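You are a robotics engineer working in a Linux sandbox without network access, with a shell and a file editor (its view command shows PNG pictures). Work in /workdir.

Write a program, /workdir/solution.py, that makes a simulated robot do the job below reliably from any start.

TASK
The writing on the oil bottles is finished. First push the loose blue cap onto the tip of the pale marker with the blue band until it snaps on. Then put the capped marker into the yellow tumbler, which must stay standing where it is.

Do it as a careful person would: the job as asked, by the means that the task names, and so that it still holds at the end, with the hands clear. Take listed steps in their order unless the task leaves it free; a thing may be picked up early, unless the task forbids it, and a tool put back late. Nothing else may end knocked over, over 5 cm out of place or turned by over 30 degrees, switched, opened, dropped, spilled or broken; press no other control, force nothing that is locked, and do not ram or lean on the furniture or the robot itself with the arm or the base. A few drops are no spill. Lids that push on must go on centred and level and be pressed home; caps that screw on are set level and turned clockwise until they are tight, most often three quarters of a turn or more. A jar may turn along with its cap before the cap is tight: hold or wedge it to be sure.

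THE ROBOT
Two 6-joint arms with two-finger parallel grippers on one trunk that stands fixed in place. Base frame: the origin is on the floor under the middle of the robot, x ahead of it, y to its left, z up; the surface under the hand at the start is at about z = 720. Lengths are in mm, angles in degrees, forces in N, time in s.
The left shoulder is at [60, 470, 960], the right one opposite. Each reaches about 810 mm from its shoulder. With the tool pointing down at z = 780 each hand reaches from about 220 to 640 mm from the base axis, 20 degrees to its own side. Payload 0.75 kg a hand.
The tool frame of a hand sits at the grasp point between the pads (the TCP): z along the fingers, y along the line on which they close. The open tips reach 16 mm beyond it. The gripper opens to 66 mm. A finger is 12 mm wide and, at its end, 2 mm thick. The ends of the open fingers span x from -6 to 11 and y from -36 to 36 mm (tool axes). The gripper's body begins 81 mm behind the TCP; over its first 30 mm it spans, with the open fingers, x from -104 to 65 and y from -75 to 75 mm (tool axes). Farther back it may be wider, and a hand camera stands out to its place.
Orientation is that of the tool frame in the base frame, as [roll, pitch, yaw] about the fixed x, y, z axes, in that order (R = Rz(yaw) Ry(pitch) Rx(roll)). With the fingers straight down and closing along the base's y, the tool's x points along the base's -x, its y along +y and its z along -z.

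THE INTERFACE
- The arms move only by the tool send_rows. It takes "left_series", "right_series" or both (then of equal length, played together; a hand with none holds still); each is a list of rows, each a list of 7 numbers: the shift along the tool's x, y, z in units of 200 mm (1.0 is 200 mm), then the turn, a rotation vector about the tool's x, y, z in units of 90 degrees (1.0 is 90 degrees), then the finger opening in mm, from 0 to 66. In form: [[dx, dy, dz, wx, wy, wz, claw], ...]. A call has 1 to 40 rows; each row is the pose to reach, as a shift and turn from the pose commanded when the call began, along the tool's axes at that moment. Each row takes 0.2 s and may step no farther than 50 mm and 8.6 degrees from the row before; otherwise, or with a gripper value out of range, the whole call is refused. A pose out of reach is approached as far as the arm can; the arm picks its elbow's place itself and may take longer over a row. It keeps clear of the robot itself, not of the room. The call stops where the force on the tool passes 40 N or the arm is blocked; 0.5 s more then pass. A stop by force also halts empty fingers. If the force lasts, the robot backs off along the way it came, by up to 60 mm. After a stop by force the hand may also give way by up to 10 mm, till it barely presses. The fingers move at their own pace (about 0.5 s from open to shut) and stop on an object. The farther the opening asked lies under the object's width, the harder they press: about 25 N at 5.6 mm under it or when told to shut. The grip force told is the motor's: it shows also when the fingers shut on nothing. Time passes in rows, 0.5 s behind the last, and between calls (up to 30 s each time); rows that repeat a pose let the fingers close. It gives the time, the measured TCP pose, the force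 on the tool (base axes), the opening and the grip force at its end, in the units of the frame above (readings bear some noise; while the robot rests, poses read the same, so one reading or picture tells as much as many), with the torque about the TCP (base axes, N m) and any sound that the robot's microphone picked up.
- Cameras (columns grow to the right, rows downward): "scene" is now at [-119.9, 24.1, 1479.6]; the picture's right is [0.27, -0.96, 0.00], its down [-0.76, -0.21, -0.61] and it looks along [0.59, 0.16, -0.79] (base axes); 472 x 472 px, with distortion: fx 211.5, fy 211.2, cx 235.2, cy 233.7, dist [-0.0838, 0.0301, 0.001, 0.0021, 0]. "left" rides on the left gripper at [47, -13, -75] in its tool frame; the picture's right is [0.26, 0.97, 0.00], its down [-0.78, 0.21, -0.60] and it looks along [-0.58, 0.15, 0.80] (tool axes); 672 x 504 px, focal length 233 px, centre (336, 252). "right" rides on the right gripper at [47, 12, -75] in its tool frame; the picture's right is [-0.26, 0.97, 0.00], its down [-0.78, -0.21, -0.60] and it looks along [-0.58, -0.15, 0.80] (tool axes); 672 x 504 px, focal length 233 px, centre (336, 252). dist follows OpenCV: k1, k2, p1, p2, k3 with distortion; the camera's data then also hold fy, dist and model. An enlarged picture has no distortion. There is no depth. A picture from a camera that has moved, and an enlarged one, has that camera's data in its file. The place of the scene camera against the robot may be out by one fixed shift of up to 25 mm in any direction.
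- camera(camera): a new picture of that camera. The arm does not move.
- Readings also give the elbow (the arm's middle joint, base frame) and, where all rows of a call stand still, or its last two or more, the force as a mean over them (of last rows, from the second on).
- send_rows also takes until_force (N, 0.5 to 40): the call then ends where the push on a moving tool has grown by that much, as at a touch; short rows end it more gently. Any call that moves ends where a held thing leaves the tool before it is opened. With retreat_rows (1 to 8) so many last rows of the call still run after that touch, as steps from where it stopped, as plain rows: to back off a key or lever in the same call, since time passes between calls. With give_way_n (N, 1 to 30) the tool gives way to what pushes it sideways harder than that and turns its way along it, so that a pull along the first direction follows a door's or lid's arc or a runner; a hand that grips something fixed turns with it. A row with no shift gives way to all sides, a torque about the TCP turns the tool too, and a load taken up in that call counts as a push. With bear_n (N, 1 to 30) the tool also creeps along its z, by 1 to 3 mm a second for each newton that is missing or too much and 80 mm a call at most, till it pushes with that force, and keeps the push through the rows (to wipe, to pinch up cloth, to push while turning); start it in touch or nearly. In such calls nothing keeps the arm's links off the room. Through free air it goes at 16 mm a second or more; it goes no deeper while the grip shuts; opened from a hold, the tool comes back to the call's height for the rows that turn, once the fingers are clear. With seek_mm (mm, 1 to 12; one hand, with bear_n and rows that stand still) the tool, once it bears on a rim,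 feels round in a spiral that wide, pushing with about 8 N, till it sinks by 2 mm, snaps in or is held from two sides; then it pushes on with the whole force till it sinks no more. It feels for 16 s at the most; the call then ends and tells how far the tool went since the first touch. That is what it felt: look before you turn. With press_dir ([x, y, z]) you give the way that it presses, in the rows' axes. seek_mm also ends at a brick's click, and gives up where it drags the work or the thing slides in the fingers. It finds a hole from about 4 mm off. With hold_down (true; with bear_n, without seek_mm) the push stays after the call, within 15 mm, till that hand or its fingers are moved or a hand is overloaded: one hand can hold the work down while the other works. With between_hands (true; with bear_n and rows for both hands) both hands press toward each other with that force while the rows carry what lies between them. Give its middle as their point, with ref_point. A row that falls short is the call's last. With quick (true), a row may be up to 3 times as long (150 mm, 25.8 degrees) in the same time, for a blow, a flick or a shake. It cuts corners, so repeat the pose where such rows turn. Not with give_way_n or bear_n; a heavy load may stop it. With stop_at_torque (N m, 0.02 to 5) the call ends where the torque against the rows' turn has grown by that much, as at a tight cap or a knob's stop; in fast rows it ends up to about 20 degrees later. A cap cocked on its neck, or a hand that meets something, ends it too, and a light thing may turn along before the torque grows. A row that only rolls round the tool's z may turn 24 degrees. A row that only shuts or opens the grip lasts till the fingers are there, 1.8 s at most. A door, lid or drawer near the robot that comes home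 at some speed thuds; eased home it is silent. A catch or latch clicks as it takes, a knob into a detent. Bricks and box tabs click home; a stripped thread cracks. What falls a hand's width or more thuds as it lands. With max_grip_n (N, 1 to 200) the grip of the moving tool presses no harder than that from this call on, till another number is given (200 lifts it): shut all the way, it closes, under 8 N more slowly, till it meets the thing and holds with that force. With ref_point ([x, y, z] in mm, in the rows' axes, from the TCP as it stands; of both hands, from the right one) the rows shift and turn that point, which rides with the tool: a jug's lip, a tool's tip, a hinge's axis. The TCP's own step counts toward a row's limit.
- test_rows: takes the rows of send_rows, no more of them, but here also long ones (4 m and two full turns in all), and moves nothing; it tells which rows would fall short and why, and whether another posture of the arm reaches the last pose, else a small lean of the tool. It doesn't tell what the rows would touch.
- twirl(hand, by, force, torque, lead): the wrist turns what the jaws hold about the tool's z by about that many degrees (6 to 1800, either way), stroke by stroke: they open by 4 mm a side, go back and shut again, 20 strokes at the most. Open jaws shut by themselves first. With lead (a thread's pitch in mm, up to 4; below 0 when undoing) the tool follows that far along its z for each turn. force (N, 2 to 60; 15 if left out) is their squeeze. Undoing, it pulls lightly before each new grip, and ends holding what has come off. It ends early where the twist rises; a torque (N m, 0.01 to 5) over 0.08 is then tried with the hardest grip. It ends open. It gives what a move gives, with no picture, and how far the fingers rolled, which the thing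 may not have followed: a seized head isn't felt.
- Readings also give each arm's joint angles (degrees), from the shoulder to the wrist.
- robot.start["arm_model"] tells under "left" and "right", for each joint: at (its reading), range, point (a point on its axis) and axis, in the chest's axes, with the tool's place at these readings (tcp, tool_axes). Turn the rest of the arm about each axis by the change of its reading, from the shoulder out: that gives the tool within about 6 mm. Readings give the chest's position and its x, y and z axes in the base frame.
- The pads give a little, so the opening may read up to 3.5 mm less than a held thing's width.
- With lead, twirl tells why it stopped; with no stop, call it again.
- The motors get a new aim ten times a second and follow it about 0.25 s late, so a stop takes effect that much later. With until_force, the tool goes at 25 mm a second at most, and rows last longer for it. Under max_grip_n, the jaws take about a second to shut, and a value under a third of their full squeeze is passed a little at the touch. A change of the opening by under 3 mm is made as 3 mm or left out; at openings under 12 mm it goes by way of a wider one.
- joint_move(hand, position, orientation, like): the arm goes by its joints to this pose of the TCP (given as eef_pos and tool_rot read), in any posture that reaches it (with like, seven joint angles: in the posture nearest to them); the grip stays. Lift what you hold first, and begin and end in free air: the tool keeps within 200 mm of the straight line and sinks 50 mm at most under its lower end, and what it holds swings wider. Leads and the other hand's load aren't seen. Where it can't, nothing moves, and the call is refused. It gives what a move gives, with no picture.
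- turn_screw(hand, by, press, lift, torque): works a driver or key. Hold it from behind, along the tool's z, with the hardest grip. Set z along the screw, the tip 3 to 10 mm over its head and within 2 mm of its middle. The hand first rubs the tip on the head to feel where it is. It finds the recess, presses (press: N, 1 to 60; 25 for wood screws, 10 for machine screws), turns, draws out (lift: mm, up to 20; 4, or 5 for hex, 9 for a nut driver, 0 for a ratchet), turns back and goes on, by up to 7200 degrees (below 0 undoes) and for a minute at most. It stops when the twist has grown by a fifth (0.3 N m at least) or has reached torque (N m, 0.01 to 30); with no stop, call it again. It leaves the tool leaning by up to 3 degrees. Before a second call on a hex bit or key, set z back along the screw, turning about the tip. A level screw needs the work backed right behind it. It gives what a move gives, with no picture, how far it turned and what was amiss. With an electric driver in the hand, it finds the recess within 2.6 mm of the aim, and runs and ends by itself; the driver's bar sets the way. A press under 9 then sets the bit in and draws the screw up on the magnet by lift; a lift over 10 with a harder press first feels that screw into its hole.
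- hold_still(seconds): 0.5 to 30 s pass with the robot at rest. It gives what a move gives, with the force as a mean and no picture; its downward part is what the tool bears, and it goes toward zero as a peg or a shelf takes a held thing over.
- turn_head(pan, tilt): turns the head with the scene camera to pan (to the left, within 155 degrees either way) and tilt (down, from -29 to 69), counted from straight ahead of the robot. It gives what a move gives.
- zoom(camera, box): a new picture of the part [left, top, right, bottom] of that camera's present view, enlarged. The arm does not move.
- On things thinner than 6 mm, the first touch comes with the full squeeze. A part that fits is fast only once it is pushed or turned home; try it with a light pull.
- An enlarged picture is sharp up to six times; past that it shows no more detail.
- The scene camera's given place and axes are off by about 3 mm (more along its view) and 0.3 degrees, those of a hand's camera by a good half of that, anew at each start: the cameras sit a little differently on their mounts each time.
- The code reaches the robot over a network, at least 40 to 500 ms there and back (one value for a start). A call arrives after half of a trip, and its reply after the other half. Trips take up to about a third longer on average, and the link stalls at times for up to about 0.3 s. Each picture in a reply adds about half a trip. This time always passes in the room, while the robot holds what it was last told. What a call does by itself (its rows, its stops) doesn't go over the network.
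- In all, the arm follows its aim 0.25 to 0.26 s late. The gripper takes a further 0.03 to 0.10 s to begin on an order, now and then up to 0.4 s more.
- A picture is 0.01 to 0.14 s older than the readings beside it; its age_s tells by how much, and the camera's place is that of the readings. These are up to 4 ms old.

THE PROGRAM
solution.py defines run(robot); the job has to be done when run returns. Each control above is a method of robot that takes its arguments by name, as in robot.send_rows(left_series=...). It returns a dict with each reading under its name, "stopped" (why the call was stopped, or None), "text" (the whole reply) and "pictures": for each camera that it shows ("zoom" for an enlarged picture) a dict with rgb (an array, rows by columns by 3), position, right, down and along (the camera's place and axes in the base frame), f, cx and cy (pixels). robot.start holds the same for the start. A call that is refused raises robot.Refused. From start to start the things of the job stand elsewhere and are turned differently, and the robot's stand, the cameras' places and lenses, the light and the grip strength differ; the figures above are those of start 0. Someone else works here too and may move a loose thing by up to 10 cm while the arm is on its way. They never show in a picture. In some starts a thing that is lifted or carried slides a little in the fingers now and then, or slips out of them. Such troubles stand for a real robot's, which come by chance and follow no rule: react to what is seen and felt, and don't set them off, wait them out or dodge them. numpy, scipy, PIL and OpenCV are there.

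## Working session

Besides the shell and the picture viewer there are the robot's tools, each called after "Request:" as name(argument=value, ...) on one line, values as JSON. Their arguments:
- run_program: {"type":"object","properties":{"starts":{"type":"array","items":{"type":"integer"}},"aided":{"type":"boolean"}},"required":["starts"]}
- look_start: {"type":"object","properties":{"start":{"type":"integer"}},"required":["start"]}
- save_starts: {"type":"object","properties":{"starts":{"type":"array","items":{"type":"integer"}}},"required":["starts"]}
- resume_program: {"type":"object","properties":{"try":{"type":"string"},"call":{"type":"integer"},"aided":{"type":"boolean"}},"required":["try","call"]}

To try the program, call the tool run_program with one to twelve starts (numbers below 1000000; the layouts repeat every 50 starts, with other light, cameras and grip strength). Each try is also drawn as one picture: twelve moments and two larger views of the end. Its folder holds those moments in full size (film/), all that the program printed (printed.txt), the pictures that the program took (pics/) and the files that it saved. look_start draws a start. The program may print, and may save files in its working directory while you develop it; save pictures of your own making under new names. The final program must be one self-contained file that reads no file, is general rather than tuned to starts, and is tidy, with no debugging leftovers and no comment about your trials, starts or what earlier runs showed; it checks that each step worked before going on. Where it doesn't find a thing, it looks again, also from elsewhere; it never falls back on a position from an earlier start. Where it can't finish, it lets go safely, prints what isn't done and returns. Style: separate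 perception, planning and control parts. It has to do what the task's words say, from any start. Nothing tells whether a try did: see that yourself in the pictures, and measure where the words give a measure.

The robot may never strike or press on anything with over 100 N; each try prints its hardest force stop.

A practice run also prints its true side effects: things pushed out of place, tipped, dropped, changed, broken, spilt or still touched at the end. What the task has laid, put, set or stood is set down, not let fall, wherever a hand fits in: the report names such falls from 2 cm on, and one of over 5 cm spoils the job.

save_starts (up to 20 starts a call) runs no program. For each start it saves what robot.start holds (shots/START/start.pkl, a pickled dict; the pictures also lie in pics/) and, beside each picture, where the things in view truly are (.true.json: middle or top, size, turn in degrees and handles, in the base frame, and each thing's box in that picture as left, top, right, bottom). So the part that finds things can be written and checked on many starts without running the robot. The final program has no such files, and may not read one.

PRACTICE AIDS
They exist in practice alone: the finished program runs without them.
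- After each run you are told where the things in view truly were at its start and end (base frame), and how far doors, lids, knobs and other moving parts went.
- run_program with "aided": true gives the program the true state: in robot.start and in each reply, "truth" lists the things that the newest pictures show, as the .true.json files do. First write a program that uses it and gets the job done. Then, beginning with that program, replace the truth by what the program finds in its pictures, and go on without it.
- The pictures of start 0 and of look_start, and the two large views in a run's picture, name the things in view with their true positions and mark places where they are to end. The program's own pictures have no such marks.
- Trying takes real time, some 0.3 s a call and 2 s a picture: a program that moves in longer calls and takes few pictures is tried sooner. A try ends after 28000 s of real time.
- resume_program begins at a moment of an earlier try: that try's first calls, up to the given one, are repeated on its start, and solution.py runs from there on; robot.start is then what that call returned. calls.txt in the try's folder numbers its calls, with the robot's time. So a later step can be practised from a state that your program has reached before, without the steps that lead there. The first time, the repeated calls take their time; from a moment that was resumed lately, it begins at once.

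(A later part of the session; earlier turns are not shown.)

```bash
cd /workdir && cat src/b_perception.py
```

```text
# ======================================================================================
# Perception
# ======================================================================================

class Unknown:
    """A pose to be fitted: a guess, and how far it may be out in its own axes."""

    def __init__(self, guess, shift=0.0, tilt=0.0):
        self.guess, self.step = guess, np.zeros(6)
        self.spread = np.r_[np.broadcast_to(shift, 3), np.broadcast_to(tilt, 3)].astype(float)
        self.unknowns = [self]

    @property
    def pose(self):
        return self.guess @ twist(self.step)


class Offsets:
    """What an arm's readings are out by, to be fitted: six joint angles and a shift against the scene camera."""

    def __init__(self, mean, covariance):
        self.mean, self.root = mean, np.linalg.cholesky(covariance)
        self.step, self.spread, self.doubt = np.zeros(9), np.ones(9), np.eye(9)

    @property
    def values(self):
        return self.mean + self.root @ self.step

    @property
    def covariance(self):
        return self.root @ self.doubt @ self.root.T


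class ToolPose:
    """The true pose of a tool at some joint readings, while the arm's offsets are being fitted."""

    def __init__(self, arm, q, offsets):
        self.arm, self.q, self.offsets, self.unknowns = arm, q, offsets, [offsets]

    @property
    def pose(self):
        return self.arm.true_pose(self.q, self.offsets.values)


class Chain:
    """A product of fixed poses and of poses that are being fitted."""

    def __init__(self, *links):
        self.links = links

    @property
    def pose(self):
        result = np.eye(4)
        for link in self.links:
            result = result @ (link if isinstance(link, np.ndarray) else link.pose)
        return result

    @property
    def unknowns(self):
        return [u for link in self.links for u in getattr(link, "unknowns", [])]


def resting(shape, place, shift, swing):
    """A thing that may slide and swing on the table."""
    spot = pose(position=on_axis(place, shape.middle))
    swing = 0 if is_upright(place) else swing
    return Chain(Unknown(spot, (shift, shift, 0.3), (0.3, 0.3, swing)), inverse(spot) @ place,
                 Unknown(np.eye(4), 0, (0, 0, 10 * shape.has_clip)))


def gripped(shape, grip, shift, tilt):
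    """A thing that may slide and swivel between the pads, in the tool frame."""
    pads = pose(position=8 * Z)
    return Chain(Unknown(pads, (shift, min(shift, 1.5), shift), (min(tilt, 3), tilt, min(tilt, 3))),
                 inverse(pads) @ grip, Unknown(np.eye(4), 0, (0, 0, 10 * shape.has_clip)))


def camera_pose(picture):
    axes = np.column_stack([picture["right"], picture["down"], picture["along"]])
    return pose(Rotation.from_matrix(axes).as_matrix(), picture["position"])


def white_of(rgb):
    """The colour of the white table: that of the bright, nearly grey pixels."""
    pixels = rgb.reshape(-1, 3).astype(float)
    grey = pixels[np.ptp(pixels, axis=1) < 0.25 * pixels.max(axis=1)]
    light = grey.sum(axis=1)
    return np.median(grey[light >= np.percentile(light, 92)], axis=0)


def sample(image, pixels, order=1):
    return ndimage.map_coordinates(image, [pixels[..., 1] - 0.5, pixels[..., 0] - 0.5],
                                   order=order, mode="nearest")


class View:
    """A picture without distortion, its camera, and maps of how strongly it shows each colour."""

    def __init__(self, picture, white, camera):
        self.camera, self.pose = camera, camera.pose
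        self.f, self.centre = picture["f"], np.array([picture["cx"], picture["cy"]], float)
        self.rgb = picture["rgb"]
        self.size = np.array(self.rgb.shape[1::-1])
        smooth = cv2.GaussianBlur(self.rgb.astype(np.float32), (0, 0), 0.7) / white.astype(np.float32)
        shade = float(np.clip(np.percentile(smooth.min(axis=2), 90), 0.6, 1.0))
        r, g, b = cv2.split(smooth / shade)
        self.light, self.tint = (r + g + b) / 3, np.ptp([r, g, b], axis=0)
        self.strength = {"blue": np.maximum(b - np.maximum(r, g), 0),
                         "green": np.maximum(g - np.maximum(r, b), 0) * 2,
                         "yellow": np.maximum(np.minimum(r, g) - b, 0)}
        self.mask = {colour: s > 0.04 + 0.14 * self.light for colour, s in self.strength.items()}
        self.strength["dark"] = np.maximum(0.7 - self.light, 0)
        self.mask["dark"] = (self.light < 0.42) & ~self.mask["blue"]

    def project(self, points, eye=None):
        local = apply(inverse(self.pose if eye is None else eye), points)
        return self.centre + self.f * local[..., :2] / np.maximum(local[..., 2:], 1.0)

    def at_height(self, pixel, z):
        ray = self.pose[:3, :3] @ np.r_[(np.asarray(pixel) - self.centre) / self.f, 1]
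        return self.pose[:3, 3] + ray * (z - self.pose[2, 3]) / min(ray[2], -1e-3)

    def scale(self, point):
        """Pixels per mm at a point."""
        return self.f / max((point - self.pose[:3, 3]) @ self.pose[:3, 2], 20.0)

    def inside(self, pixels, margin=0):
        return np.all((pixels >= margin) & (pixels <= self.size - margin), axis=-1)

    def blobs(self, colour, height):
        """Where the patches of a colour lie at a height, and their areas in square mm; largest first."""
        _, _, stats, centres = cv2.connectedComponentsWithStats(self.mask[colour].astype(np.uint8))
        spots = [self.at_height(centre + 0.5, height) for centre in centres[1:]]
        areas = [n / self.scale(spot) ** 2 for n, spot in zip(stats[1:, cv2.CC_STAT_AREA], spots)]
        return sorted(zip(spots, areas), key=lambda blob: -blob[1])


CIRCLE = np.array([heading(a) for a in np.arange(0, 360, 7.5)])


def paint(view, things):
    """Draw the parts of (shape, pose) things from far to near.

    Gives the picture of part numbers and, for each part, its thing's number, its colour and the
    corners of its outline in the thing's frame and in the picture.
    """
    order = []
    for number, (shape, place) in enumerate(things):
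        eye = apply(inverse(place), view.pose[:3, 3])
        for part in shape.parts:
            beside = max(part.rings[0][0] - eye[2], eye[2] - part.rings[-1][0])
            order.append((np.linalg.norm(eye - shape.middle * Z), beside, number, part))
    canvas, drawn = np.full(view.size[::-1], -1, np.int32), []
    for _, _, number, part in sorted(order, key=lambda entry: entry[:2], reverse=True):
        local = np.vstack([r * CIRCLE + [part.offset, 0, s] for s, r in part.rings])
        pixels = view.project(apply(things[number][1], local))
        if np.abs(pixels).max() < 2e4:
            hull = cv2.convexHull(pixels.astype(np.float32), returnPoints=False).ravel()
            cv2.fillConvexPoly(canvas, np.round((pixels[hull] - 0.5) * 16).astype(np.int32),
                               len(drawn), shift=4)
            drawn.append((number, part.colour, local[hull], pixels[hull]))
    return canvas, drawn


def best_shift(view, shape, place, reach):
    """The shift in pixels, of up to `reach` mm, that best lays a thing's colours on the picture's.

    Also gives how well they then match, up to 1.
    """
    canvas, drawn = paint(view, [(shape, place)])
    colours = np.array([colour for _, colour, _, _ in drawn] + ["none"])
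    rows, columns = np.nonzero(canvas >= 0)
    if len(rows) < 12:
        return np.zeros(2), 0.0
    scale = view.scale(on_axis(place, shape.middle))
    rim, far = int(max(2, 2 * scale)), int(np.clip(reach * scale, 2, 250))
    top, left = max(rows.min() - rim, 0), max(columns.min() - rim, 0)
    patch = canvas[top:rows.max() + rim + 1, left:columns.max() + rim + 1]
    score, total = np.zeros((2 * far + 1,) * 2), 1e-6
    for colour in sorted(set(colours) - {"pale", "green", "none"}):
        body = (colours == colour)[patch].astype(np.float32)
        if body.sum() < 3:
            continue
        around = cv2.dilate(body, np.ones((2 * rim + 1,) * 2)) - body
        seen = np.pad(view.mask[colour], far)[top:top + len(patch) + 2 * far,
                                              left:left + patch.shape[1] + 2 * far]
        weight = 0.5 if colour == "dark" else 1.0
        score += weight * cv2.matchTemplate(seen.astype(np.float32),
                                            body / body.sum() - around / max(around.sum(), 1), cv2.TM_CCORR)
        total += weight
    distance = np.hypot(*(np.indices(score.shape) - far)) / far
    row, column = np.unravel_index(np.argmax(score * (1 - 0.1 * distance ** 2)), score.shape)
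    return np.array([column, row], float) - far, float(score[row, column] / total)


@dataclass
class Edge:
    """Points on the visible outline of a coloured part, and how far outward the picture shows them."""
    thing: int
    colour: str
    local: np.ndarray
    pixels: np.ndarray
    normals: np.ndarray
    scale: float
    offsets: np.ndarray = None
    found: np.ndarray = None
    hidden: np.ndarray = None


def outline(view, things):
    canvas, drawn = paint(view, things)
    colours = np.array([colour for _, colour, _, _ in drawn] + ["none"])
    edges = []
    for index, (number, colour, local, corners) in enumerate(drawn):
        if colour == "pale":
            continue
        place = things[number][1]
        scale = view.scale(apply(place, local.mean(axis=0)))
        closed, closed_local = np.vstack([corners, corners[:1]]), np.vstack([local, local[:1]])
        run = np.r_[0, np.cumsum(np.linalg.norm(np.diff(closed, axis=0), axis=1))]
        at = np.arange(0, run[-1], max(2.0, 0.7 * scale, run[-1] / 200))
        side = np.minimum(np.searchsorted(run, at, side="right") - 1, len(corners) - 1)
        points = np.column_stack([np.interp(at, run, column) for column in closed_local.T])
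        pixels = view.project(apply(place, points))
        forward = closed[side + 1] - closed[side]
        normals = forward[:, ::-1] * [1, -1] / np.maximum(np.linalg.norm(forward, axis=1), 1e-6)[:, None]
        inner, outer = (sample(canvas, pixels + k * normals, order=0) for k in (-1.2, 1.8))
        keep = view.inside(pixels, 3) & (inner == index) & (outer < index) & (colours[outer] != colour)
        if keep.any():
            edges.append(Edge(number, colour, points[keep], pixels[keep], normals[keep], scale))
    return edges


def match_edge(view, edge, reach):
    """Look up to `reach` mm across the outline for the step from the part's colour to another.

    A step to something dark inside the outline is no evidence, since a finger may cover the part there.
    """
    width = max(1.5, 0.35 * edge.scale)
    limit = max(reach * edge.scale, 2.5)
    offsets = np.linspace(-limit, limit, 2 * int(min(2 * limit, 60)) + 1)
    points = edge.pixels[:, None] + offsets[None, :, None] * edge.normals[:, None]
    across = width * edge.normals[:, None]
    inner, outer = (sample(view.strength[edge.colour], points + k * across) for k in (-1, 1))
    step = np.where(view.inside(points, 2) & (outer < 0.6 * inner), inner - outer, 0)
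    best = np.argmax(step * (1 - 0.5 * (offsets / limit) ** 2), axis=1)
    height = step[np.arange(len(best)), best]
    near = np.abs(offsets[None] - offsets[best][:, None]) <= 1.5 * width
    weights = np.maximum(step - 0.6 * height[:, None], 0) * near + 1e-9
    edge.offsets = (weights * offsets).sum(axis=1) / weights.sum(axis=1)
    beyond = edge.pixels + (edge.offsets + 1.5 * width)[:, None] * edge.normals
    uncovered = (sample(view.light, beyond) > 0.36) | (edge.offsets > -0.5 - 0.2 * edge.scale)
    edge.found = (height > (0.04 if edge.colour == "blue" else 0.07)) & uncovered
    edge.hidden = ~edge.found & (sample(view.light, edge.pixels + 1.5 * across[:, 0]) < 0.42)


def rough_match(view, number, shape, place, reach):
    """The place of a whole thing in a picture, as an Edge of one point taken in two directions."""
    shift, score = best_shift(view, shape, place, reach)
    middle = on_axis(place, shape.middle)
    normals = np.tile(np.eye(2), (10, 1))
    return Edge(number, "none", np.tile(shape.middle * Z, (20, 1)), np.tile(view.project(middle), (20, 1)),
                normals, 5 * view.scale(middle), normals @ shift, np.full(20, score > 0.3))


@dataclass
class Quality:
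    """For each view and thing: the outline points that agree with the picture, and those that don't."""
    agree: np.ndarray
    differ: np.ndarray

    def share(self, thing, view=slice(None)):
        agree = self.agree[view, thing].sum()
        return agree / max(agree + self.differ[view, thing].sum(), 1)

    def good(self, thing, view=slice(None)):
        return self.agree[view, thing].sum() >= 20 and self.share(thing, view) > 0.45

    def bad(self, thing, view=slice(None)):
        """Whether the thing is plainly not there, rather than hidden."""
        return self.differ[view, thing].sum() >= 30 and self.share(thing, view) < 0.3


class Fit:
    """Adjusts all unknown poses till the outlines of (shape, Chain) things lie on the edges in some views."""

    def __init__(self, views, things):
        self.views, self.things = views, things
        chains = [view.camera for view in views] + [chain for _, chain in things]
        self.unknowns = list({id(u): u for chain in chains for u in chain.unknowns}.values())
        self.free = [(u, k) for u in self.unknowns for k in np.nonzero(u.spread)[0]]
        self.doubt = np.eye(len(self.free))

    @property
    def state(self):
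        """The free numbers, each in units of its spread, and their covariance."""
        return np.array([u.step[k] / u.spread[k] for u, k in self.free]), self.doubt

    def set_state(self, numbers, doubt):
        self.doubt = doubt
        for (u, k), number in zip(self.free, numbers):
            u.step[k] = number * u.spread[k]
        for u in self.unknowns:
            own = [column for column, (owner, _) in enumerate(self.free) if owner is u]
            u.doubt = doubt[np.ix_(own, own)]
        self.placed()

    def placed(self):
        for view in self.views:
            view.pose = view.camera.pose
        return [(shape, chain.pose) for shape, chain in self.things]

    def match_wholes(self, reach):
        now = self.placed()
        return [[rough_match(view, number, *thing, reach) for number, thing in enumerate(now)] for view in self.views]

    def match_edges(self, reach):
        now = self.placed()
        found = [outline(view, now) for view in self.views]
        for view, edges in zip(self.views, found):
            for edge in edges:
                match_edge(view, edge, reach)
        return found

    def misses(self, found):
        now, out = self.placed(), [np.zeros(0)]
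        for view, edges in zip(self.views, found):
            for e in edges:
                moved = view.project(apply(now[e.thing][1], e.local)) - e.pixels
                out.append((((moved * e.normals).sum(axis=1) - e.offsets) / (0.5 + 0.1 * e.scale))[e.found])
        return np.concatenate(out)

    def adjust(self, found, softness):
        """One step of least squares, in which misses well beyond `softness` count for little."""
        now = self.misses(found)
        slopes = np.zeros((len(now), len(self.free)))
        for column, (u, k) in enumerate(self.free):
            u.step[k] += 0.01
            slopes[:, column] = (self.misses(found) - now) / 0.01 * u.spread[k]
            u.step[k] -= 0.01
        before, change = self.state[0], np.zeros(len(self.free))
        for soft in softness * np.array([4, 2, 1.2, 1.2, 1.2]):
            weighted = slopes.T * 0.1 / (1 + ((now + slopes @ change) / soft) ** 2) ** 2
            doubt = np.linalg.inv(weighted @ slopes + np.eye(len(self.free)))
            change = -doubt @ (weighted @ now + before)
        self.set_state(before + change, doubt)

    def settle(self, searches, reaches):
        for reach in searches:
            self.adjust(self.match_wholes(reach), reach / 3)
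        for reach in reaches:
            self.adjust(self.match_edges(reach), reach)
        quality = Quality(*np.zeros((2, len(self.views), len(self.things))))
        for row, edges in enumerate(self.match_edges(1.5)):
            for e in edges:
                close = e.found & (np.abs(e.offsets) < 0.8 + 0.3 * e.scale)
                quality.agree[row, e.thing] += close.sum()
                quality.differ[row, e.thing] += np.sum(~close & ~e.hidden)
        return quality


def fit(views, things, search=0, reaches=(5, 4, 3, 2, 1.2, 0.8)):
    """Fit things to views, and tell how well they agree.

    With `search`, each thing is first looked for as a whole, that many mm around; but if that doesn't
    end well and a fit from the guess itself ends better, the latter counts.
    """
    problem = Fit(views, things)
    guess = problem.state
    quality = problem.settle((search, search / 2) if search else (), reaches)
    if search and min(quality.share(number) for number in range(len(things))) < 0.8:
        searched = problem.state
        problem.set_state(*guess)
        nearby = problem.settle((), reaches)
        if nearby.agree.sum() > 1.05 * quality.agree.sum():
            return nearby
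        problem.set_state(*searched)
    return quality


def turned_to_clip(views, shape, place):
    """The pose, spun about its axis so that the cap's clip covers the most blue and the least else."""
    if not shape.has_clip:
        return place

    def cover(candidate):
        total = 0.0
        for view in views:
            canvas, drawn = paint(view, [(shape, candidate)])
            blue = np.array([colour == "blue" for _, colour, _, _ in drawn] + [False])[canvas]
            seen = view.mask["blue"][blue]
            total += (seen.sum() - np.sum(~seen & ~view.mask["dark"][blue])) / view.scale(place[:3, 3]) ** 2
        return total

    return max((place @ spun(a) for a in sorted(range(-180, 180, 15), key=abs)), key=cover)


END_FOR_END = along(CAP_LENGTH) @ pose(turn(X, 180))


def cap_is_reversed(views, place):
    """Whether the pictures show the cap's ends the other way round: its mouth is a dark hole, its top is blue."""
    votes = 0.0
    for view in views:
        eye = apply(inverse(place), view.pose[:3, 3])
        mouth = eye[2] > CAP.middle
        face = CAP_LENGTH * mouth * Z
        facing = unit(eye - face)[2] * (1 if mouth else -1)
        inner, rim = (sample(view.strength["blue"], view.project(apply(place, face + r * CIRCLE))) for r in (3, 7.7))
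        if facing > 0.67 and np.percentile(rim, 15) > 0.05:     # seen aslant, the hole's wall looks blue too
            hole = np.median(inner) < 0.57 * np.median(rim)
            votes += view.scale(place[:3, 3]) * (1 if hole != mouth else -1)
    return votes > 0


def centred(grip):
    """A thing's pose in the tool frame, after the closing pads have brought its axis into their middle."""
    return pose(aligned(grip, grip[:3, 2] * [1, 0, 1])[:3, :3], grip[:3, 3] * [1, 0, 1])


def find_grip(view, shape, tool, before):
    """How a thing lies in the fingers, where it may have slid and swivelled since `before`.

    Gives how much of its outline is seen there, 0 if it isn't found, and its pose in the tool frame.
    """
    pads = pose(position=8 * Z)
    changes = sorted(itertools.product((0, -12, 12, -25, 25, -40, 40, -60, 60), (0, -7, 7, -15, 15)),
                     key=lambda change: abs(change[0]) / 2 + abs(change[1]))
    guesses = [pads @ pose(turn(Y, swivel)) @ inverse(pads) @ before @ along(slide) for swivel, slide in changes]

    def likely():
        yield guesses[0]
        yield from sorted(guesses[1:], key=lambda guess: -best_shift(view, shape, tool @ guess, 4)[1])[:4]

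    most, best = 0.0, before
    for guess in likely():
        chain = gripped(shape, guess, 4, 8)
        quality = fit([view], [(shape, Chain(tool, chain))], search=8)
        support = quality.agree.sum() * quality.share(0)
        if quality.good(0) and support > most:
            most, best = support, chain.pose
            if quality.share(0) > 0.62:
                break
    return most, best


def resting_guesses(shape, view, pixel):
    """The poses in which a thing may rest on the table with its patch of colour at a pixel."""
    if shape is TUMBLER:
        return [standing(shape, view.at_height(pixel, TABLE_Z + 0.55 * TUMBLER_HEIGHT))]
    patch, step = (CAP.middle, 15) if shape is CAP else (BLUE_BAND, 4)
    spot = view.at_height(pixel, TABLE_Z + shape.radius)
    return ([standing(shape, view.at_height(pixel, TABLE_Z + shape.end - patch))]
            + [lying(shape, spot - (patch - shape.middle) * heading(a), a) for a in range(0, 360, step)])


class Camera:
    """One of the robot's cameras, for enlarged pictures."""

    def __init__(self, robot, name):
        self.robot, self.name = robot, name
        self.whole = robot.start["pictures"][name]
        self.white = white_of(self.whole["rgb"])
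        self.size = np.array(self.whole["rgb"].shape[1::-1], float)

    def pixels(self, eye, spheres, margin):
        """The corners of squares round some spheres, with `margin` mm to spare, in the whole picture."""
        p, local = self.whole, apply(inverse(eye), spheres[:, :3])
        depth, half = np.maximum(local[:, 2:], 30.0), spheres[:, 3:] + margin
        flat = np.clip(np.vstack([(local[:, :2] + k * half) / depth for k in (-1, 1)]), -1.5, 1.5)
        lens = np.array([[p["f"], 0, p["cx"]], [0, p.get("fy", p["f"]), p["cy"]], [0, 0, 1]], float)
        return cv2.projectPoints(np.c_[flat, np.ones(len(flat))], np.zeros(3), np.zeros(3), lens,
                                 np.asarray(p.get("dist", np.zeros(5)), float))[0][:, 0]

    def takes_in(self, eye, spheres):
        pixels = self.pixels(eye, spheres, 0)
        return np.all((0 < pixels) & (pixels < self.size), axis=1).mean() > 0.6

    def picture(self, eye, spheres, margin):
        """A picture of the part of the view that holds some spheres."""
        pixels = np.clip(self.pixels(eye, spheres, margin), 0, self.size)
        low, high = pixels.min(axis=0), pixels.max(axis=0)
        half = self.size / 2 * np.clip(np.max((high - low) / self.size), 1 / 6, 0.96)
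        middle = np.clip((low + high) / 2, half, self.size - half)
        box = [int(v) for v in np.r_[middle - half, middle + half]]
        return self.robot.zoom(camera=self.name, box=box)["pictures"]["zoom"]


WORK_AREA = np.array([[130.0, -450.0], [680.0, 440.0]])
OVER_WORK_AREA = np.array([(x, y, TABLE_Z + z, 0) for x, y in itertools.product(*WORK_AREA.T) for z in (0, 150)])
PATCH = {TUMBLER: ("yellow", 80, 2000, 20000),      # colour, height, least and greatest area
         CAP: ("blue", 14, 100, 1400),
         **dict.fromkeys(MARKER_SHAPES, ("blue", 12, 20, 330))}


def resting_fits(view, shape, pixel):
    """The ways in which a thing with its patch of colour at a pixel fits a picture: (score, shape, pose)."""
    guesses = sorted(resting_guesses(shape, view, pixel), key=lambda guess: -best_shift(view, shape, guess, 5)[1])[:3]
    if shape is CAP:
        guesses += [guess @ END_FOR_END for guess in guesses]
    for guess in guesses:
        chain = resting(shape, guess, 10, 8)
        fit([view], [(shape, chain)], search=12, reaches=(4, 3, 2))
        chain = resting(shape, turned_to_clip([view], shape, chain.pose), 5, 5)
        share = fit([view], [(shape, chain)], reaches=(2, 1.2, 0.8)).share(0)
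        match = best_shift(view, shape, chain.pose, 1)[1]
        if share > 0.5 and match > 0.45 and not (shape is CAP and cap_is_reversed([view], chain.pose)):
            yield share + match, shape, chain.pose


def search_table(look, wide, shapes):
    """Find one of some shapes with the same patch of colour on the table: (shape, pose) or None."""
    colour, height, least, most = PATCH[shapes[0]]
    spots = [spot for spot, area in wide.blobs(colour, TABLE_Z + height)
             if least < area < most and np.all((WORK_AREA[0] < spot[:2]) & (spot[:2] < WORK_AREA[1]))]
    found = []
    for spot in spots[:8]:
        view = look(np.array([np.r_[spot, 0]]), shapes[0].end - shapes[0].start)
        near = min(view.blobs(colour, TABLE_Z + height) or [(spot, 0)],
                   key=lambda blob: np.linalg.norm(blob[0] - spot) + 50 * (blob[1] < least))[0]
        found += [way for shape in shapes for way in resting_fits(view, shape, view.project(near))]
        if any(score > 1.4 for score, _, _ in found):
            break
    return max(found, key=lambda way: way[0])[1:] if found else None


def blue_in_tumbler(view, tumbler):
    """The area, in square mm, of blue that is seen through the tumbler's mouth."""
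    middle = on_axis(tumbler, TUMBLER_HEIGHT)
    mouth = np.zeros(view.size[::-1], np.uint8)
    cv2.fillConvexPoly(mouth, view.project(middle + TUMBLER_RIM * CIRCLE).astype(np.int32), 1)
    return np.sum(view.mask["blue"] & (mouth > 0)) / view.scale(middle) ** 2


class Table:
    """What rests where on the table, as the scene camera sees it."""

    def __init__(self, robot):
        self.camera = Camera(robot, "scene")
        self.height = Unknown(np.eye(4))        # by how much the camera is higher than it is said to be
        self.eye = camera_pose(self.camera.whole)
        self.places = {}

    def look(self, spheres, margin):
        picture = self.camera.picture(self.height.pose @ self.eye, spheres, margin)
        return View(picture, self.camera.white, Chain(self.height, camera_pose(picture)))

    def search(self, kinds, looker):
        """Look over the table for kinds of things, each a tuple of shapes, with the scene's or a hand's camera."""
        wide = looker.look(OVER_WORK_AREA, 10)
        found = [search_table(looker.look, wide, shapes) for shapes in kinds]
        self.places.update(filter(None, found))
        return all(found)

    def confirm(self, shape):
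        """Look at a thing again, where it was and else all over; tells whether it is seen.

        It is struck off if it is plainly gone rather than hidden.
        """
        place = self.places[shape]
        chain = resting(shape, place, 10, 5)
        quality = fit([self.look(thing_spheres(shape, place), 20)], [(shape, chain)], search=10)
        if quality.good(0):
            self.places[shape] = chain.pose
            return True
        if quality.bad(0):
            del self.places[shape]
        return self.search([(shape,)], self)

    def gauge(self):
        """Find the camera's height from the things' sizes."""
        views = [self.look(thing_spheres(shape, place), 25) for shape, place in self.places.items()]
        things = [(shape, resting(shape, place, 20, 3)) for shape, place in self.places.items()]
        self.height.spread[2] = 15
        quality = fit(views, things, reaches=(3, 3, 2, 2, 1.2, 1.2, 0.8))
        self.height.spread[2] = 0
        if all(quality.good(n) for n in range(len(things))):
            self.places = {shape: chain.pose for shape, chain in things}
        else:
            self.height.step[2] = 0

    def bare_spots(self):
        """Points on and about the line from the marker to the cap where the table is seen to be bare."""
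        view = self.look(OVER_WORK_AREA, 10)
        ends = [on_axis(place, shape.middle)[:2] for shape, place in self.places.items() if shape is not TUMBLER]
        line = np.linspace(ends[0], ends[-1], 5)
        spots = [spot + [x, 0] for spot in line for x in (-45, 45, 90, 135)]
        disc = np.vstack([radius * CIRCLE for radius in (15, 30, 45)])
        pixels = view.project(np.c_[spots, np.full(len(spots), TABLE_Z)][:, None] + disc)
        bare = (sample(view.light, pixels) > 0.5) & (sample(view.tint, pixels) < 0.15)
        return list(line) + [spot for spot, share in zip(spots, bare.mean(axis=1)) if share > 0.75]
```

```bash
cd /workdir && cat src/c_planning.py src/d_control.py
```

```text
# ======================================================================================
# Planning
# ======================================================================================

def hand_spheres(opening):
    """Spheres (x, y, z, radius) in the tool frame that cover a hand; the first six are its fingertips."""
    finger = ((1.5, 1.5, 11, 5), (2, 3.5, 0, 8), (2, 6, -14, 11), (3, 9, -33, 17), (6, 12, -57, 25))
    return np.array([(x, side * (opening / 2 + y), z, r) for x, y, z, r in finger for side in (-1, 1)]
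                    + [(x, y, -89, 21) for x in (-9, 9) for y in (-60, -30, 0, 30, 60)]
                    + [(46, y, -81, 17) for y in (-12, 12)]
                    + [(-45, 0, -112, 26), (-85, 0, -114, 32), (0, 0, -125, 35), (0, 0, -165, 35)], float)


FINGERTIPS = 6


def placed(t, spheres):
    return np.c_[apply(t, spheres[:, :3]), spheres[:, 3]]


def gap(a, b):
    """The least distance between two sets of spheres."""
    if not len(a) or not len(b):
        return np.inf
    return float(np.min(np.linalg.norm(a[:, None, :3] - b[None, :, :3], axis=2) - a[:, None, 3] - b[None, :, 3]))


def sight_gap(eye, point, spheres):
    """How far the line of sight to a point passes from the spheres."""
    line = point - eye
    share = np.clip((spheres[:, :3] - eye) @ line / (line @ line), 0, 1)
    return float(np.min(np.linalg.norm(eye + share[:, None] * line - spheres[:, :3], axis=1) - spheres[:, 3]))


NO_SPHERES = np.zeros((0, 4))
PLATE_FRONT, PLATE_TOP = 190.0, 840.0       # the plate that the arms stand on
CLUTTER_FRONT, CLUTTER_TOP = 700.0, 960.0   # the far side of the table, where the bottles are


class Room:
    """What a hand has to keep clear of: the furniture, the tumbler and any further spheres."""

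    def __init__(self, tumbler, others=NO_SPHERES):
        self.tumbler, self.others = tumbler, others

    def tumbler_gap(self, spheres):
        """The distance from the tumbler's wall, on either side of it."""
        local = spheres[:, :3] - self.tumbler[:3, 3]
        points = np.c_[np.hypot(local[:, 0], local[:, 1]) - TUMBLER_FOOT, local[:, 2]]
        wall = np.array([TUMBLER_RIM - TUMBLER_FOOT, TUMBLER_HEIGHT])
        share = np.clip(points @ wall / (wall @ wall), 0, 1)
        return float(np.min(np.linalg.norm(points - share[:, None] * wall, axis=1) - spheres[:, 3]))

    def side_gap(self, spheres):
        """The distance from everything but the table's top."""
        x, _, z, r = spheres.T
        plate = np.maximum(x - PLATE_FRONT, z - PLATE_TOP) - r
        clutter = np.maximum(CLUTTER_FRONT - x, z - CLUTTER_TOP) - r
        return min(plate.min(), clutter.min(), self.tumbler_gap(spheres), gap(spheres, self.others))

    def gap(self, spheres):
        return min(self.side_gap(spheres), float(np.min(spheres[:, 2] - spheres[:, 3])) - TABLE_Z)


def shortfall(value, wanted):
    """A cost that is 0 from the wanted value on and 1 at zero."""
    return max(0.0, 1 - value / wanted) ** 2


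def posture_cost(arm, q):
    """High near joint limits, and for a stretched arm, whose friction reads as a large force."""
    slack = arm.slack(q)
    return np.inf if slack < 2 else 3 * shortfall(slack, 20) + 5 * shortfall(q[2] - 30, 35)


PAD = np.array([1.5, 0.0, 16.0])    # the middle of the fingertips' ends, in the tool frame
GRASP_OPENING, CLOSE_OPENING = 40.0, 30.0
TAKEN_STANDING = (CAP, CAPPED)      # these are taken from above for use, so they are stood up first if they lie
OVER_RIM = TUMBLER_HEIGHT + 18      # a lift that takes the marker's lower end well over the tumbler's rim


@dataclass
class Grasp:
    """A tool pose in the frame of a thing, and what speaks against it."""
    tool: np.ndarray
    cost: float


def grasp_at(point, approach, camera_side, depth):
    """The tool pose with the fingertips `depth` beyond a point between them."""
    tool = pose_along(point, approach, camera_side)
    return tool @ pose(position=depth * Z - PAD)


def lying_grasps(place, spots, leans, sides=(-1, 1)):
    """Grasps across a lying thing, with the camera toward its start (side -1) or its end (side 1).

    spots, leans: {place on the axis, or the hand's lean toward the thing's end: cost}.
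    """
    axis = unit(place[:3, 2] * [1, 1, 0])
    for (s, spot_cost), (lean, lean_cost), roll, side in itertools.product(
            spots.items(), leans.items(), (0, -8, 8), sides):
        approach = turn(axis, roll) @ turn(np.cross(Z, axis), lean) @ -Z
        point = on_axis(place, s)
        lowest = 4.5 * abs(np.sin(np.radians(lean))) + CLOSE_OPENING / 2 * abs(np.sin(np.radians(roll)))
        depth = (point[2] - TABLE_Z - 1.0 - lowest) / -approach[2]
        yield Grasp(inverse(place) @ grasp_at(point, approach, side * axis, depth),
                    spot_cost + lean_cost + 0.15 * abs(roll))


def top_grasps(shape, place, leans):
    """Grasps of a standing thing's upper end, with the pads beside the cap's clip."""
    point = on_axis(place, shape.middle) + ((shape.end - shape.start) / 2 - (3 if shape is CAP else 9)) * Z
    for direction, (lean, lean_cost) in itertools.product(range(0, 360, 10), leans.items()):
        side = heading(direction)
        closing = np.cross(Z, side)
        yield Grasp(inverse(place) @ grasp_at(point, turn(closing, lean) @ -Z, side, 15 - abs(lean) / 8),
                    lean_cost + 3 * (closing @ place[:3, 0]) ** 2)


def grasps_to_stand(place):
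    """Grasps of the marker that leave room for the other hand, and keep this one off the table, once it stands."""
    if is_upright(place):
        return [Grasp(spun(roll) @ grasp.tool, grasp.cost)
                for grasp in grasps_to_stand(lying(MARKER, np.zeros(2), 0)) for roll in range(0, 360, 15)]
    choices = ((64, {-8: 0, -3: 0.5, -14: 0.6}), (54, {-7: 0.2, 0: 0.4, -14: 0.9}), (44, {-2: 0.6}))
    return [grasp for spot, leans in choices for grasp in lying_grasps(place, {spot: 0}, leans, sides=[1])]


def grasps_to_use(shape, place):
    """The grasps with which a thing can play its next part."""
    if shape is CAPPED and is_upright(place):
        return top_grasps(shape, place, {20: 0, 30: 0.3, 10: 0.2, -25: 1})
    if shape is not CAP:
        return grasps_to_stand(place)
    if not is_upright(place):
        return lying_grasps(place, {13: 0}, {-43: 0, -33: 0.5})
    if place[2, 2] > 0:
        return []
    return top_grasps(shape, place, {a: (a / 25) ** 2 for a in (0, -15, 15, -30, 30)})


def grasps_to_move(shape, place):
    """The grasps that only serve to take a thing to a better place."""
    if is_upright(place) and shape not in TAKEN_STANDING:
        return grasps_to_stand(place)
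    if is_upright(place):
        leans = (-45, 45) if place[2, 2] > 0 else (0, -20, 20, -40, 40)
        return top_grasps(shape, place, {a: abs(a) / 45 for a in leans})
    spots = [CAP.middle] if shape is CAP else range(40, 121, 20)
    return lying_grasps(place, {s: abs(s - shape.middle) / 60 for s in spots},
                        {a: abs(a) / 45 for a in (-42, -20, 0, 20, 42)})


def backed_off(tool):
    """Where a hand is just before it takes a thing at a tool pose, or just after."""
    return shifted(tool @ along(-24), 8 * Z)


def table_cost(hand, room, tool, limit=np.inf):
    """What speaks against a hand going down to the table at a tool pose."""
    cost = 0.0
    for stage in (tool, backed_off(tool)):
        q = hand.posture_for(stage)
        cost += posture_cost(hand.arm, q) / 2
        if cost >= limit:
            return np.inf
        spheres = hand.spheres(q, GRASP_OPENING, load=False)
        clear = min(room.side_gap(spheres), room.gap(spheres[FINGERTIPS:]) + 10)
        cost += 6 * shortfall(clear, 35) if clear > 9 else np.inf
    return cost


def alike(grip, other):
    return angle_between(grip[:3, 2], other[:3, 2]) < 4 and np.linalg.norm(grip[:3, 3] - other[:3, 3]) < 7


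def choose_grasp(hand, room, shape, place, grasps):
    """The best of some grasps for a hand, with its whole cost, or (None, inf); those tried before cost more."""
    best, least = None, np.inf
    for grasp in sorted(grasps(shape, place), key=lambda g: g.cost):
        cost = grasp.cost + 0.7 * sum(s is shape and alike(grip, inverse(grasp.tool)) for s, grip in hand.tried)
        cost += table_cost(hand, room, place @ grasp.tool, least - cost)
        if cost < least:
            best, least = grasp, cost
    return best, least


def air_cost(hand, room, tool, least_gap, wanted_gap):
    """What speaks against a hand being at a tool pose in the air."""
    q = hand.posture_for(tool)
    cost = posture_cost(hand.arm, q)
    if np.isinf(cost):
        return cost
    clear = room.gap(hand.spheres(q))
    return cost + 4 * shortfall(clear, wanted_gap) if clear > least_gap else np.inf


def cheapest(options, lack):
    """The choice of the cheapest (cost, choice) option."""
    cost, choice = min(options, key=lambda option: option[0], default=(np.inf, None))
    if np.isinf(cost):
        raise NoWay(lack)
    return choice


def plan_lookout(hand, room, tool):
    """A tool pose well above a grasp, from which the hand's camera sees the place."""
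    options = []
    for upright, distance in itertools.product((1, 0.5, 0), (170, 130, 210)):
        lookout = aligned(tool, (1 - upright) * tool[:3, 2] - upright * Z) @ along(-distance)
        options.append((air_cost(hand, room, lookout, 25, 60) + 0.3 * (1 - upright) + abs(distance - 170) / 200,
                        lookout))
    return cheapest(options, f"the {hand.side} hand has no place to look from")


def plan_wait(hand, room, spots):
    """Where a hand waits out of the way: at its own side if empty, else low over the table."""
    if not hand.held:
        spot = hand.arm.shoulder * [1, 0.8, 1] + [250, 0, 50]
        return pose_along(spot, -Z, hand.arm.shoulder - spot)
    middle, outward = on_axis(hand.load, hand.held.middle), np.sign(hand.arm.shoulder[1]) * Y
    shifts = [np.r_[spot, TABLE_Z + height] + aside * outward - middle
              for spot, aside, height in itertools.product(spots, (0, 90, 180), (55, 130, 220))]
    return cheapest([(air_cost(hand, room, shifted(hand.pose, shift), 15, 60) + np.linalg.norm(shift * [1, 1, 3]) / 400,
                      shifted(hand.pose, shift)) for shift in shifts], f"the {hand.side} hand can't make way")


def plan_overlook(hand, spot):
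    """A tool pose high over the table, from which a hand's camera looks down on a spot."""
    outward = np.r_[spot[:2] - hand.arm.shoulder[:2], 0]
    reach = np.clip(np.linalg.norm(outward) - 20, 250, 500)
    return pose_along(np.r_[hand.arm.shoulder[:2], TABLE_Z + 250] + reach * unit(outward), -Z, -outward)


def clearing_lift(hand, room):
    """How far a hand has to go straight up to be out of the tumbler and clear of everything."""
    def clearance(lift):
        spheres = hand.spheres(hand.q) + [0, 0, lift, 0]
        local = spheres[:, :3] - room.tumbler[:3, 3]
        inside = (np.hypot(local[:, 0], local[:, 1]) < TUMBLER_RIM) & (local[:, 2] < OVER_RIM)
        return -np.inf if inside.any() else min(room.gap(spheres), 35)

    return max(range(0, 181, 20), key=clearance)


def rest_options(hand, room, spots, pitch):
    """Ways for a hand to put down what it holds, with one end of it raised by `pitch`: (cost, the thing's pose)."""
    shape, approach = hand.held, hand.grip[2, :3]       # the tool's z in the thing's frame
    upward = spun(180 - np.degrees(np.arctan2(approach[1], approach[0])))
    low_end = along(shape.start if pitch > 0 else shape.end)
    raised = low_end @ pose(turn(Y, pitch)) @ inverse(low_end)
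    places = [lying(shape, spot, a) @ raised @ upward for spot in spots for a in range(0, 360, 30)]
    if shape in TAKEN_STANDING:
        places += [standing(shape, spot) @ spun(a) for spot in spots for a in range(0, 360, 20)]
    for place in places:
        tool = place @ inverse(hand.grip)
        clear = room.side_gap(thing_spheres(shape, place))
        cost = table_cost(hand, room, tool) + 3 * shortfall(clear, 60) if clear > 20 else np.inf
        if np.isfinite(cost):
            way = step_between(hand.pose, tool)
            cost += 10 * (shape in TAKEN_STANDING and not is_upright(place))
            yield cost + np.linalg.norm(way[:3]) / 400 + np.linalg.norm(way[3:]) / 200, place


def plan_rest(hand, taker, room, spots):
    """Where a hand puts down what it holds, so that `taker` gets a good grasp of it: the thing's pose."""
    best, least = None, np.inf
    for pitch in (0, 20, -20, 40, -40):
        for cost, place in sorted(rest_options(hand, room, spots, pitch), key=lambda option: option[0]):
            if cost < least:
                cost += min(choose_grasp(taker, room, hand.held, place, grasps_to_use)[1], 30)
                if cost < least:
                    best, least = place, cost
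        if best is not None:
            return best
    raise NoWay(f"there is no place to put the {hand.held.name} down")


def just_over_table(tool):
    """A tool pose for letting go, raised so that neither the thing nor the fingertips are pressed on the table."""
    tips = placed(tool, hand_spheres(CLOSE_OPENING)[:2])
    return shifted(tool, max(1.0, TABLE_Z + 0.5 - np.min(tips[:, 2] - tips[:, 3])) * Z)


def on_rear_end(point, tilt, way, roll):
    """The pose of the marker with its rear end at a point, tilted from upright toward a heading."""
    return pose_along(point, -leaning(tilt, way), heading(roll)) @ along(-MARKER_LENGTH)


def plan_stow(hand, room):
    """How the capped marker is to stand in the tumbler, cap up: its pose."""
    options = []
    leans = [(0, 0)] + list(itertools.product((8, 14), range(0, 360, 30)))
    for (tilt, way), roll in itertools.product(leans, range(0, 360, 15)):
        rear = (TUMBLER_FLOOR + 6 + 0.15 * tilt) * Z - 0.75 * tilt * heading(way)
        place = on_rear_end(room.tumbler[:3, 3] + rear, tilt, way, roll)
        tool = place @ inverse(hand.grip)
        low, high = hand.posture_for(tool), hand.posture_for(shifted(tool, OVER_RIM * Z))
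        cost = (posture_cost(hand.arm, low) + posture_cost(hand.arm, high)) / 2 + 0.2 * (tilt == 0)
        if np.isfinite(cost):
            clear = room.gap(hand.spheres(low, CLOSE_OPENING, load=False))
            if clear > 5:
                options.append((cost + 4 * shortfall(clear, 20) + np.abs(high - hand.q)[3:].sum() / 600, place))
    return cheapest(options, "the hand can't stand the marker in the tumbler")


def plan_route(hand, room, goal):
    """Postures by which a hand gets to a tool pose by its joints, as clear of the room as can be."""
    end = hand.posture_for(goal)
    if hand.arm.slack(end) < 0:
        raise Trouble(f"the {hand.side} hand can't reach its goal")
    ends = [(hand.spheres(q), room.gap(hand.spheres(q))) for q in (hand.q, end)]

    def lack(q):
        """By how much a posture is too near to something; the ends of the way may be nearer than its middle."""
        spheres = hand.spheres(q)
        wanted = min([35] + [clear + 0.2 * np.abs(spheres - there).max() - 2 for there, clear in ends])
        return max(1 - room.gap(spheres) / wanted, 0) if wanted > 1 else 0

    options = []
    ways = ((0, 0), (50, 0), (100, 0), (60, 60), (150, 0), (120, 100), (200, 60))   # up, and back
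    for first, last in sorted(itertools.product(ways, ways), key=lambda pair: sum(map(sum, pair))):
        vias = [hand.posture_for(shifted(tool, up * Z + back * unit((hand.arm.shoulder - tool[:3, 3]) * [1, 1, 0])))
                for tool, (up, back) in ((hand.pose, first), (goal, last)) if up]
        if all(hand.arm.slack(q) > 0 for q in vias):
            route = [hand.q] + vias + [end]
            worst = max(lack(q) for a, b in zip(route, route[1:])
                        for q in np.linspace(a, b, int(np.abs(b - a).max() / 3) + 2))
            options.append((worst if worst < 0.6 else np.inf, route[1:]))
            if worst == 0:
                break
    return cheapest(options, f"there is no clear way for the {hand.side} hand")


def cap_on_axis(marker, cap, depth):
    """The cap's pose, in line with the marker, with its mouth `depth` past the nib's point."""
    return pose(aligned(cap, marker[:3, 2])[:3, :3], on_axis(marker, depth - CAP_LENGTH))


UNDER_FINGERTIPS = pose(position=PAD)       # the pose in the tool frame of a cap that is being pressed
STANDOFF = 60.0                             # how far over its seat a cap is brought first


def hiding_cost(eye, marker, spheres):
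    """What speaks against a hand hiding the standing marker's ends from the scene camera."""
    return sum(weight * shortfall(max(sight_gap(eye, on_axis(marker, s), spheres), 0), 22)
               for s, weight in ((-10, 1), (15, 2), (BLUE_BAND, 0.7)))


def over_options(hand, grip, room, eye, marker):
    """Ways for a hand to seat a cap on the standing marker: (cost, tool pose)."""
    for roll in range(0, 360, 20):
        tool = marker @ spun(roll) @ along(SEATED) @ inverse(grip)
        low, high = (hand.posture_for(shifted(tool, -s * marker[:3, 2])) for s in (0, STANDOFF))
        cost = (posture_cost(hand.arm, low) + posture_cost(hand.arm, high)) / 2
        if np.isfinite(cost):
            spheres = hand.spheres(low, CLOSE_OPENING, load=False)
            clear = room.gap(spheres)
            if clear > 10:
                yield (cost + 3 * shortfall(clear, 30) + shortfall(low[2] - 40, 50) + hiding_cost(eye, marker, spheres)
                       + np.abs(low - hand.q)[3:].sum() / 300), tool


def plan_over(hand, grip, room, eye, marker):
    return cheapest(over_options(hand, grip, room, eye, marker), f"the {hand.side} hand can't get over the marker")


def plan_stand(hand, presser, room, eye, spots):
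    """Where and how the marker is to stand on its rear end, so that the other hand can cap it: its pose."""
    options = []
    for spot, (tilt, way), roll in itertools.product(spots, ((0, 0), (8, -90), (8, -45)), range(0, 360, 15)):
        marker = on_rear_end(np.r_[spot, TABLE_Z], tilt, way, roll)
        q = hand.posture_for(marker @ inverse(hand.grip))
        cost = posture_cost(hand.arm, q) + tilt / 25
        if np.isfinite(cost):
            spheres = hand.spheres(q, load=False)
            aside = room.side_gap(np.vstack([spheres, thing_spheres(MARKER, marker)]))
            clear = min(room.gap(spheres), aside - 10)
            if clear > 10:
                options.append((cost + 3 * shortfall(clear, 35) + hiding_cost(eye, marker, spheres), (marker, spheres)))
    grips = [UNDER_FINGERTIPS] + ([presser.grip] if presser.held else [])
    best, least = None, np.inf
    for cost, (marker, spheres) in sorted(options, key=lambda option: option[0])[:80]:
        if cost < least:
            around = Room(room.tumbler, np.vstack([room.others, spheres]))
            cost += np.mean([min((c for c, _ in over_options(presser, grip, around, eye, marker)), default=np.inf)
                             for grip in grips])
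            if cost < least:
                best, least = marker, cost
    return cheapest([(least, best)], "there is no place to stand the marker")


# ======================================================================================
# Control
# ======================================================================================

ROW_UNITS = np.array([200.0] * 3 + [90.0] * 3)
STIFFNESS = np.array([3.5] * 3 + [1.05] * 3)        # of the joints, in N m per degree
OFFSET_SPREAD = np.array([1.0, 0.7, 1.0, 3.0, 2.0, 3.5, 10.0, 10.0, 4.0])
OFFSET_DRIFT = np.array([0.3, 0.25, 0.3, 1.5, 1.2, 1.5, 2.5, 2.5, 1.5])     # from one posture to quite another


class Hand:
    """One arm with its gripper and camera. It is sent to true poses, and makes up for its joints' friction."""

    def __init__(self, robot, side):
        self.robot, self.side = robot, side
        self.arm = Kinematics(robot.start["arm_model"][side], np.array(robot.start["chest position"], float))
        self.camera, self.mount = Camera(robot, side), None
        self.offsets, self.covariance = np.zeros(9), np.diag(OFFSET_SPREAD ** 2)
        self.extra_lag = np.zeros((2, 6))
        self.held, self.grip = None, None       # the shape in the fingers and its pose in the tool frame
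        self.ready = False                      # whether that grip suits what comes next
        self.tried = []                         # the shapes and grips that it has gone for so far
        self.opening, self.heard = 66.0, ""
        self.note(robot.start)
        self.fitted_at, self.command = self.q, self.q
        self.command_known = False
        self.start_mount = inverse(self.arm.frames(self.q)[2]) @ camera_pose(self.camera.whole)

    # ---- where it is

    def note(self, reply):
        self.reply, self.width = reply, reply[self.side + "_gripper_width"]
        self.heard += reply.get("heard") or ""
        rotation = Rotation.from_euler("xyz", reply[self.side + "_tool_rot"], degrees=True).as_matrix()
        self.note_pose(pose(rotation, reply[self.side + "_eef_pos"]))

    def note_pose(self, reading):
        q = self.arm.solve(reading)
        self.q = self.q if q is None else q

    @property
    def pose(self):
        return self.arm.true_pose(self.q, self.offsets)

    @property
    def load(self):
        """The pose of the held thing."""
        return self.pose @ self.grip

    @property
    def eye(self):
        return self.pose @ (self.start_mount if self.mount is None else self.mount)

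    @property
    def has_something(self):
        return self.opening == 0 and 9 < self.width < 38

    def posture_for(self, tool):
        q = self.arm.solve(shifted(tool, -self.offsets[6:]))
        return None if q is None else q - self.offsets[:6]

    def spheres(self, q, opening=None, load=True):
        """Spheres that cover the hand, the forearm and what is held, in a posture."""
        elbow, wrist, tool = self.arm.frames(q + self.offsets[:6])
        parts = [placed(tool, hand_spheres(self.width if opening is None else opening)),
                 np.c_[np.linspace(wrist, elbow, 7), np.full(7, 40.0)]]
        if load and self.held:
            parts.append(thing_spheres(self.held, tool @ self.grip))
        return np.vstack(parts) + np.r_[self.offsets[6:], 0]

    # ---- its camera

    def look(self, spheres, margin, offsets=None):
        """A View from the hand's camera; with offsets, one by which these can be fitted."""
        picture = self.camera.picture(self.eye, spheres, margin)
        if self.mount is None:
            self.mount = inverse(self.arm.frames(self.q)[2]) @ camera_pose(picture)
        self.note_pose(camera_pose(picture) @ inverse(self.mount))
        tool = ToolPose(self.arm, self.q, offsets) if offsets else self.pose
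        return View(picture, self.camera.white, Chain(tool, self.mount))

    def doubt(self):
        """Offsets to be fitted anew; they drift the more, the farther the arm has moved since the last fit."""
        drift = OFFSET_DRIFT * min(0.3 + np.abs(self.q - self.fitted_at).max() / 100, 1.2)
        return Offsets(self.offsets, self.covariance + np.diag(drift ** 2))

    def believe(self, offsets):
        self.offsets, self.covariance, self.fitted_at = offsets.values, offsets.covariance, self.q

    # ---- moving

    def take_command(self):
        """Make the pose that the arm is told to hold a known one, as all rows count from it."""
        if not self.command_known:
            self.command, self.command_known = self.q, True
            self.note(self.robot.joint_move(hand=self.side, position=list(self.reply[self.side + "_eef_pos"]),
                                            orientation=list(self.reply[self.side + "_tool_rot"]),
                                            like=list(self.reply[self.side + "_joint angles"])))

    def lag(self, q):
        """By how much each joint stays over its command after it moved down the scale, and up it."""
        out = np.hypot(*(self.arm.frames(q)[1] - self.arm.shoulder)[:2])
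        return self.extra_lag + [[0.13, 0.9 + 0.0039 * out, 0.8, 0.3, 0.3, 0.2],
                                 [-0.13, 0.2, -0.25, -0.3, -0.3, -0.2]]

    def at_ease(self, q):
        """The command that leaves the joints' friction unloaded at a posture, so that they don't creep."""
        return q - self.lag(q).mean(axis=0)

    def row_to(self, command):
        step = step_between(self.arm.frames(self.command)[2], self.arm.frames(command)[2])
        return [float(v) for v in np.r_[step / ROW_UNITS, self.opening]]

    def play(self, commands):
        """Send joint commands as rows of tool poses, within the limits of rows and calls."""
        dense, last = [], self.command
        for command in commands:
            span = step_between(self.arm.frames(last)[2], self.arm.frames(command)[2])
            count = int(max(np.linalg.norm(span[:3]) / 40, np.linalg.norm(span[3:]) / 7.5)) + 1
            dense += list(np.linspace(last, command, count + 1)[1:])
            last = command
        while dense:
            rows = list(itertools.takewhile(lambda row: np.linalg.norm(row[3:6]) < 1.6, map(self.row_to, dense[:40])))
            reply = self.robot.send_rows(**{self.side + "_series": rows})
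            self.note(reply)
            if reply["stopped"]:
                self.command, self.command_known = self.q, False
                raise Trouble(f"the {self.side} hand was stopped: {reply['stopped']}")
            self.command, dense = dense[len(rows) - 1], dense[len(rows):]

    def follow(self, postures, pace=25.0, touching=False):
        """Go through postures at `pace` mm a row, with each joint's command ahead by its dead band."""
        commands, q, over = [], self.q, self.q - self.command
        ways = np.full(6, -1)
        for goal in postures:
            moving = np.abs(goal - q) > 0.04
            ways[moving] = (goal > q)[moving]
            span = step_between(self.arm.frames(q)[2], self.arm.frames(goal)[2])
            count = int(max(np.linalg.norm(span[:3]) / pace, np.abs(goal - q).max() / (0.25 * pace))) + 1
            for between in np.linspace(q, goal, count + 1)[1:]:
                over = np.where(moving, self.lag(between)[ways, range(6)], over)
                commands.append(between - over)
            q = goal
        self.play(commands + [commands[-1], commands[-1], self.at_ease(q)])
        if not touching:
            missed = np.where(ways >= 0, self.q - q, 0)
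            self.extra_lag[ways, range(6)] = np.clip(self.extra_lag[ways, range(6)] + 0.7 * missed, -0.8, 0.8)

    def glide(self, goal, pace=12.0, tolerance=None, touching=False):
        """Go straight to a tool pose; with a tolerance, correct till the fingertips are that near."""
        start = self.pose
        span = step_between(start, goal)
        count = int(max(np.linalg.norm(span[:3]) / 25, np.linalg.norm(span[3:]) / 8)) + 1
        postures = [self.posture_for(start @ twist(span * k / count)) for k in range(1, count + 1)]
        if any(self.arm.slack(q) < -6 for q in postures):
            raise Trouble(f"the {self.side} hand can't go straight to its goal")
        self.follow(postures, pace, touching)
        for _ in range(3 if tolerance else 0):
            if np.linalg.norm(apply(self.pose, PAD) - apply(goal, PAD)) < tolerance:
                break
            self.follow(postures[-1:], pace)

    def rise(self, height):
        """Go up by `height`, and toward the shoulder as far as the reach demands."""
        inward = unit((self.arm.shoulder - self.pose[:3, 3]) * [1, 1, 0])
        goals = [shifted(self.pose, height * (Z + share * inward)) for share in (0, 0.2, 0.5)]
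        goal = next((goal for goal in goals if self.arm.slack(self.posture_for(goal)) > -6), None)
        if height > 0 and goal is not None:
            self.glide(goal, touching=True)

    def set_fingers(self, opening):
        self.opening = opening
        self.play([self.at_ease(self.q)] * 4)

    def let_go(self, opening):
        self.held, self.ready = None, False
        self.set_fingers(opening)

    def hold_still(self):
        self.note(self.robot.hold_still(seconds=0.5))

    def press(self, done):
        """Bear straight ahead with the fingertips, harder and harder, till done() or till they sink.

        Each joint's command leads by what its share of the force will bend it, so the push stays in line.
        """
        start, rest = self.pose, self.at_ease(self.q)
        levers = np.array([apply(self.arm.true_pose(self.q + 0.01 * e, self.offsets), PAD) - apply(start, PAD)
                           for e in np.eye(6)])
        strain = levers / np.radians(0.01) / 1000 @ start[:3, 2] / STIFFNESS
        for force in range(6, 46, 3):
            self.play([rest + (force - 1.5) * strain, rest + force * strain])
            if done() or np.linalg.norm(apply(self.pose, PAD) - apply(start, PAD)) > 10:
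                break
        self.play(np.linspace(self.command, rest, 4)[1:])
```

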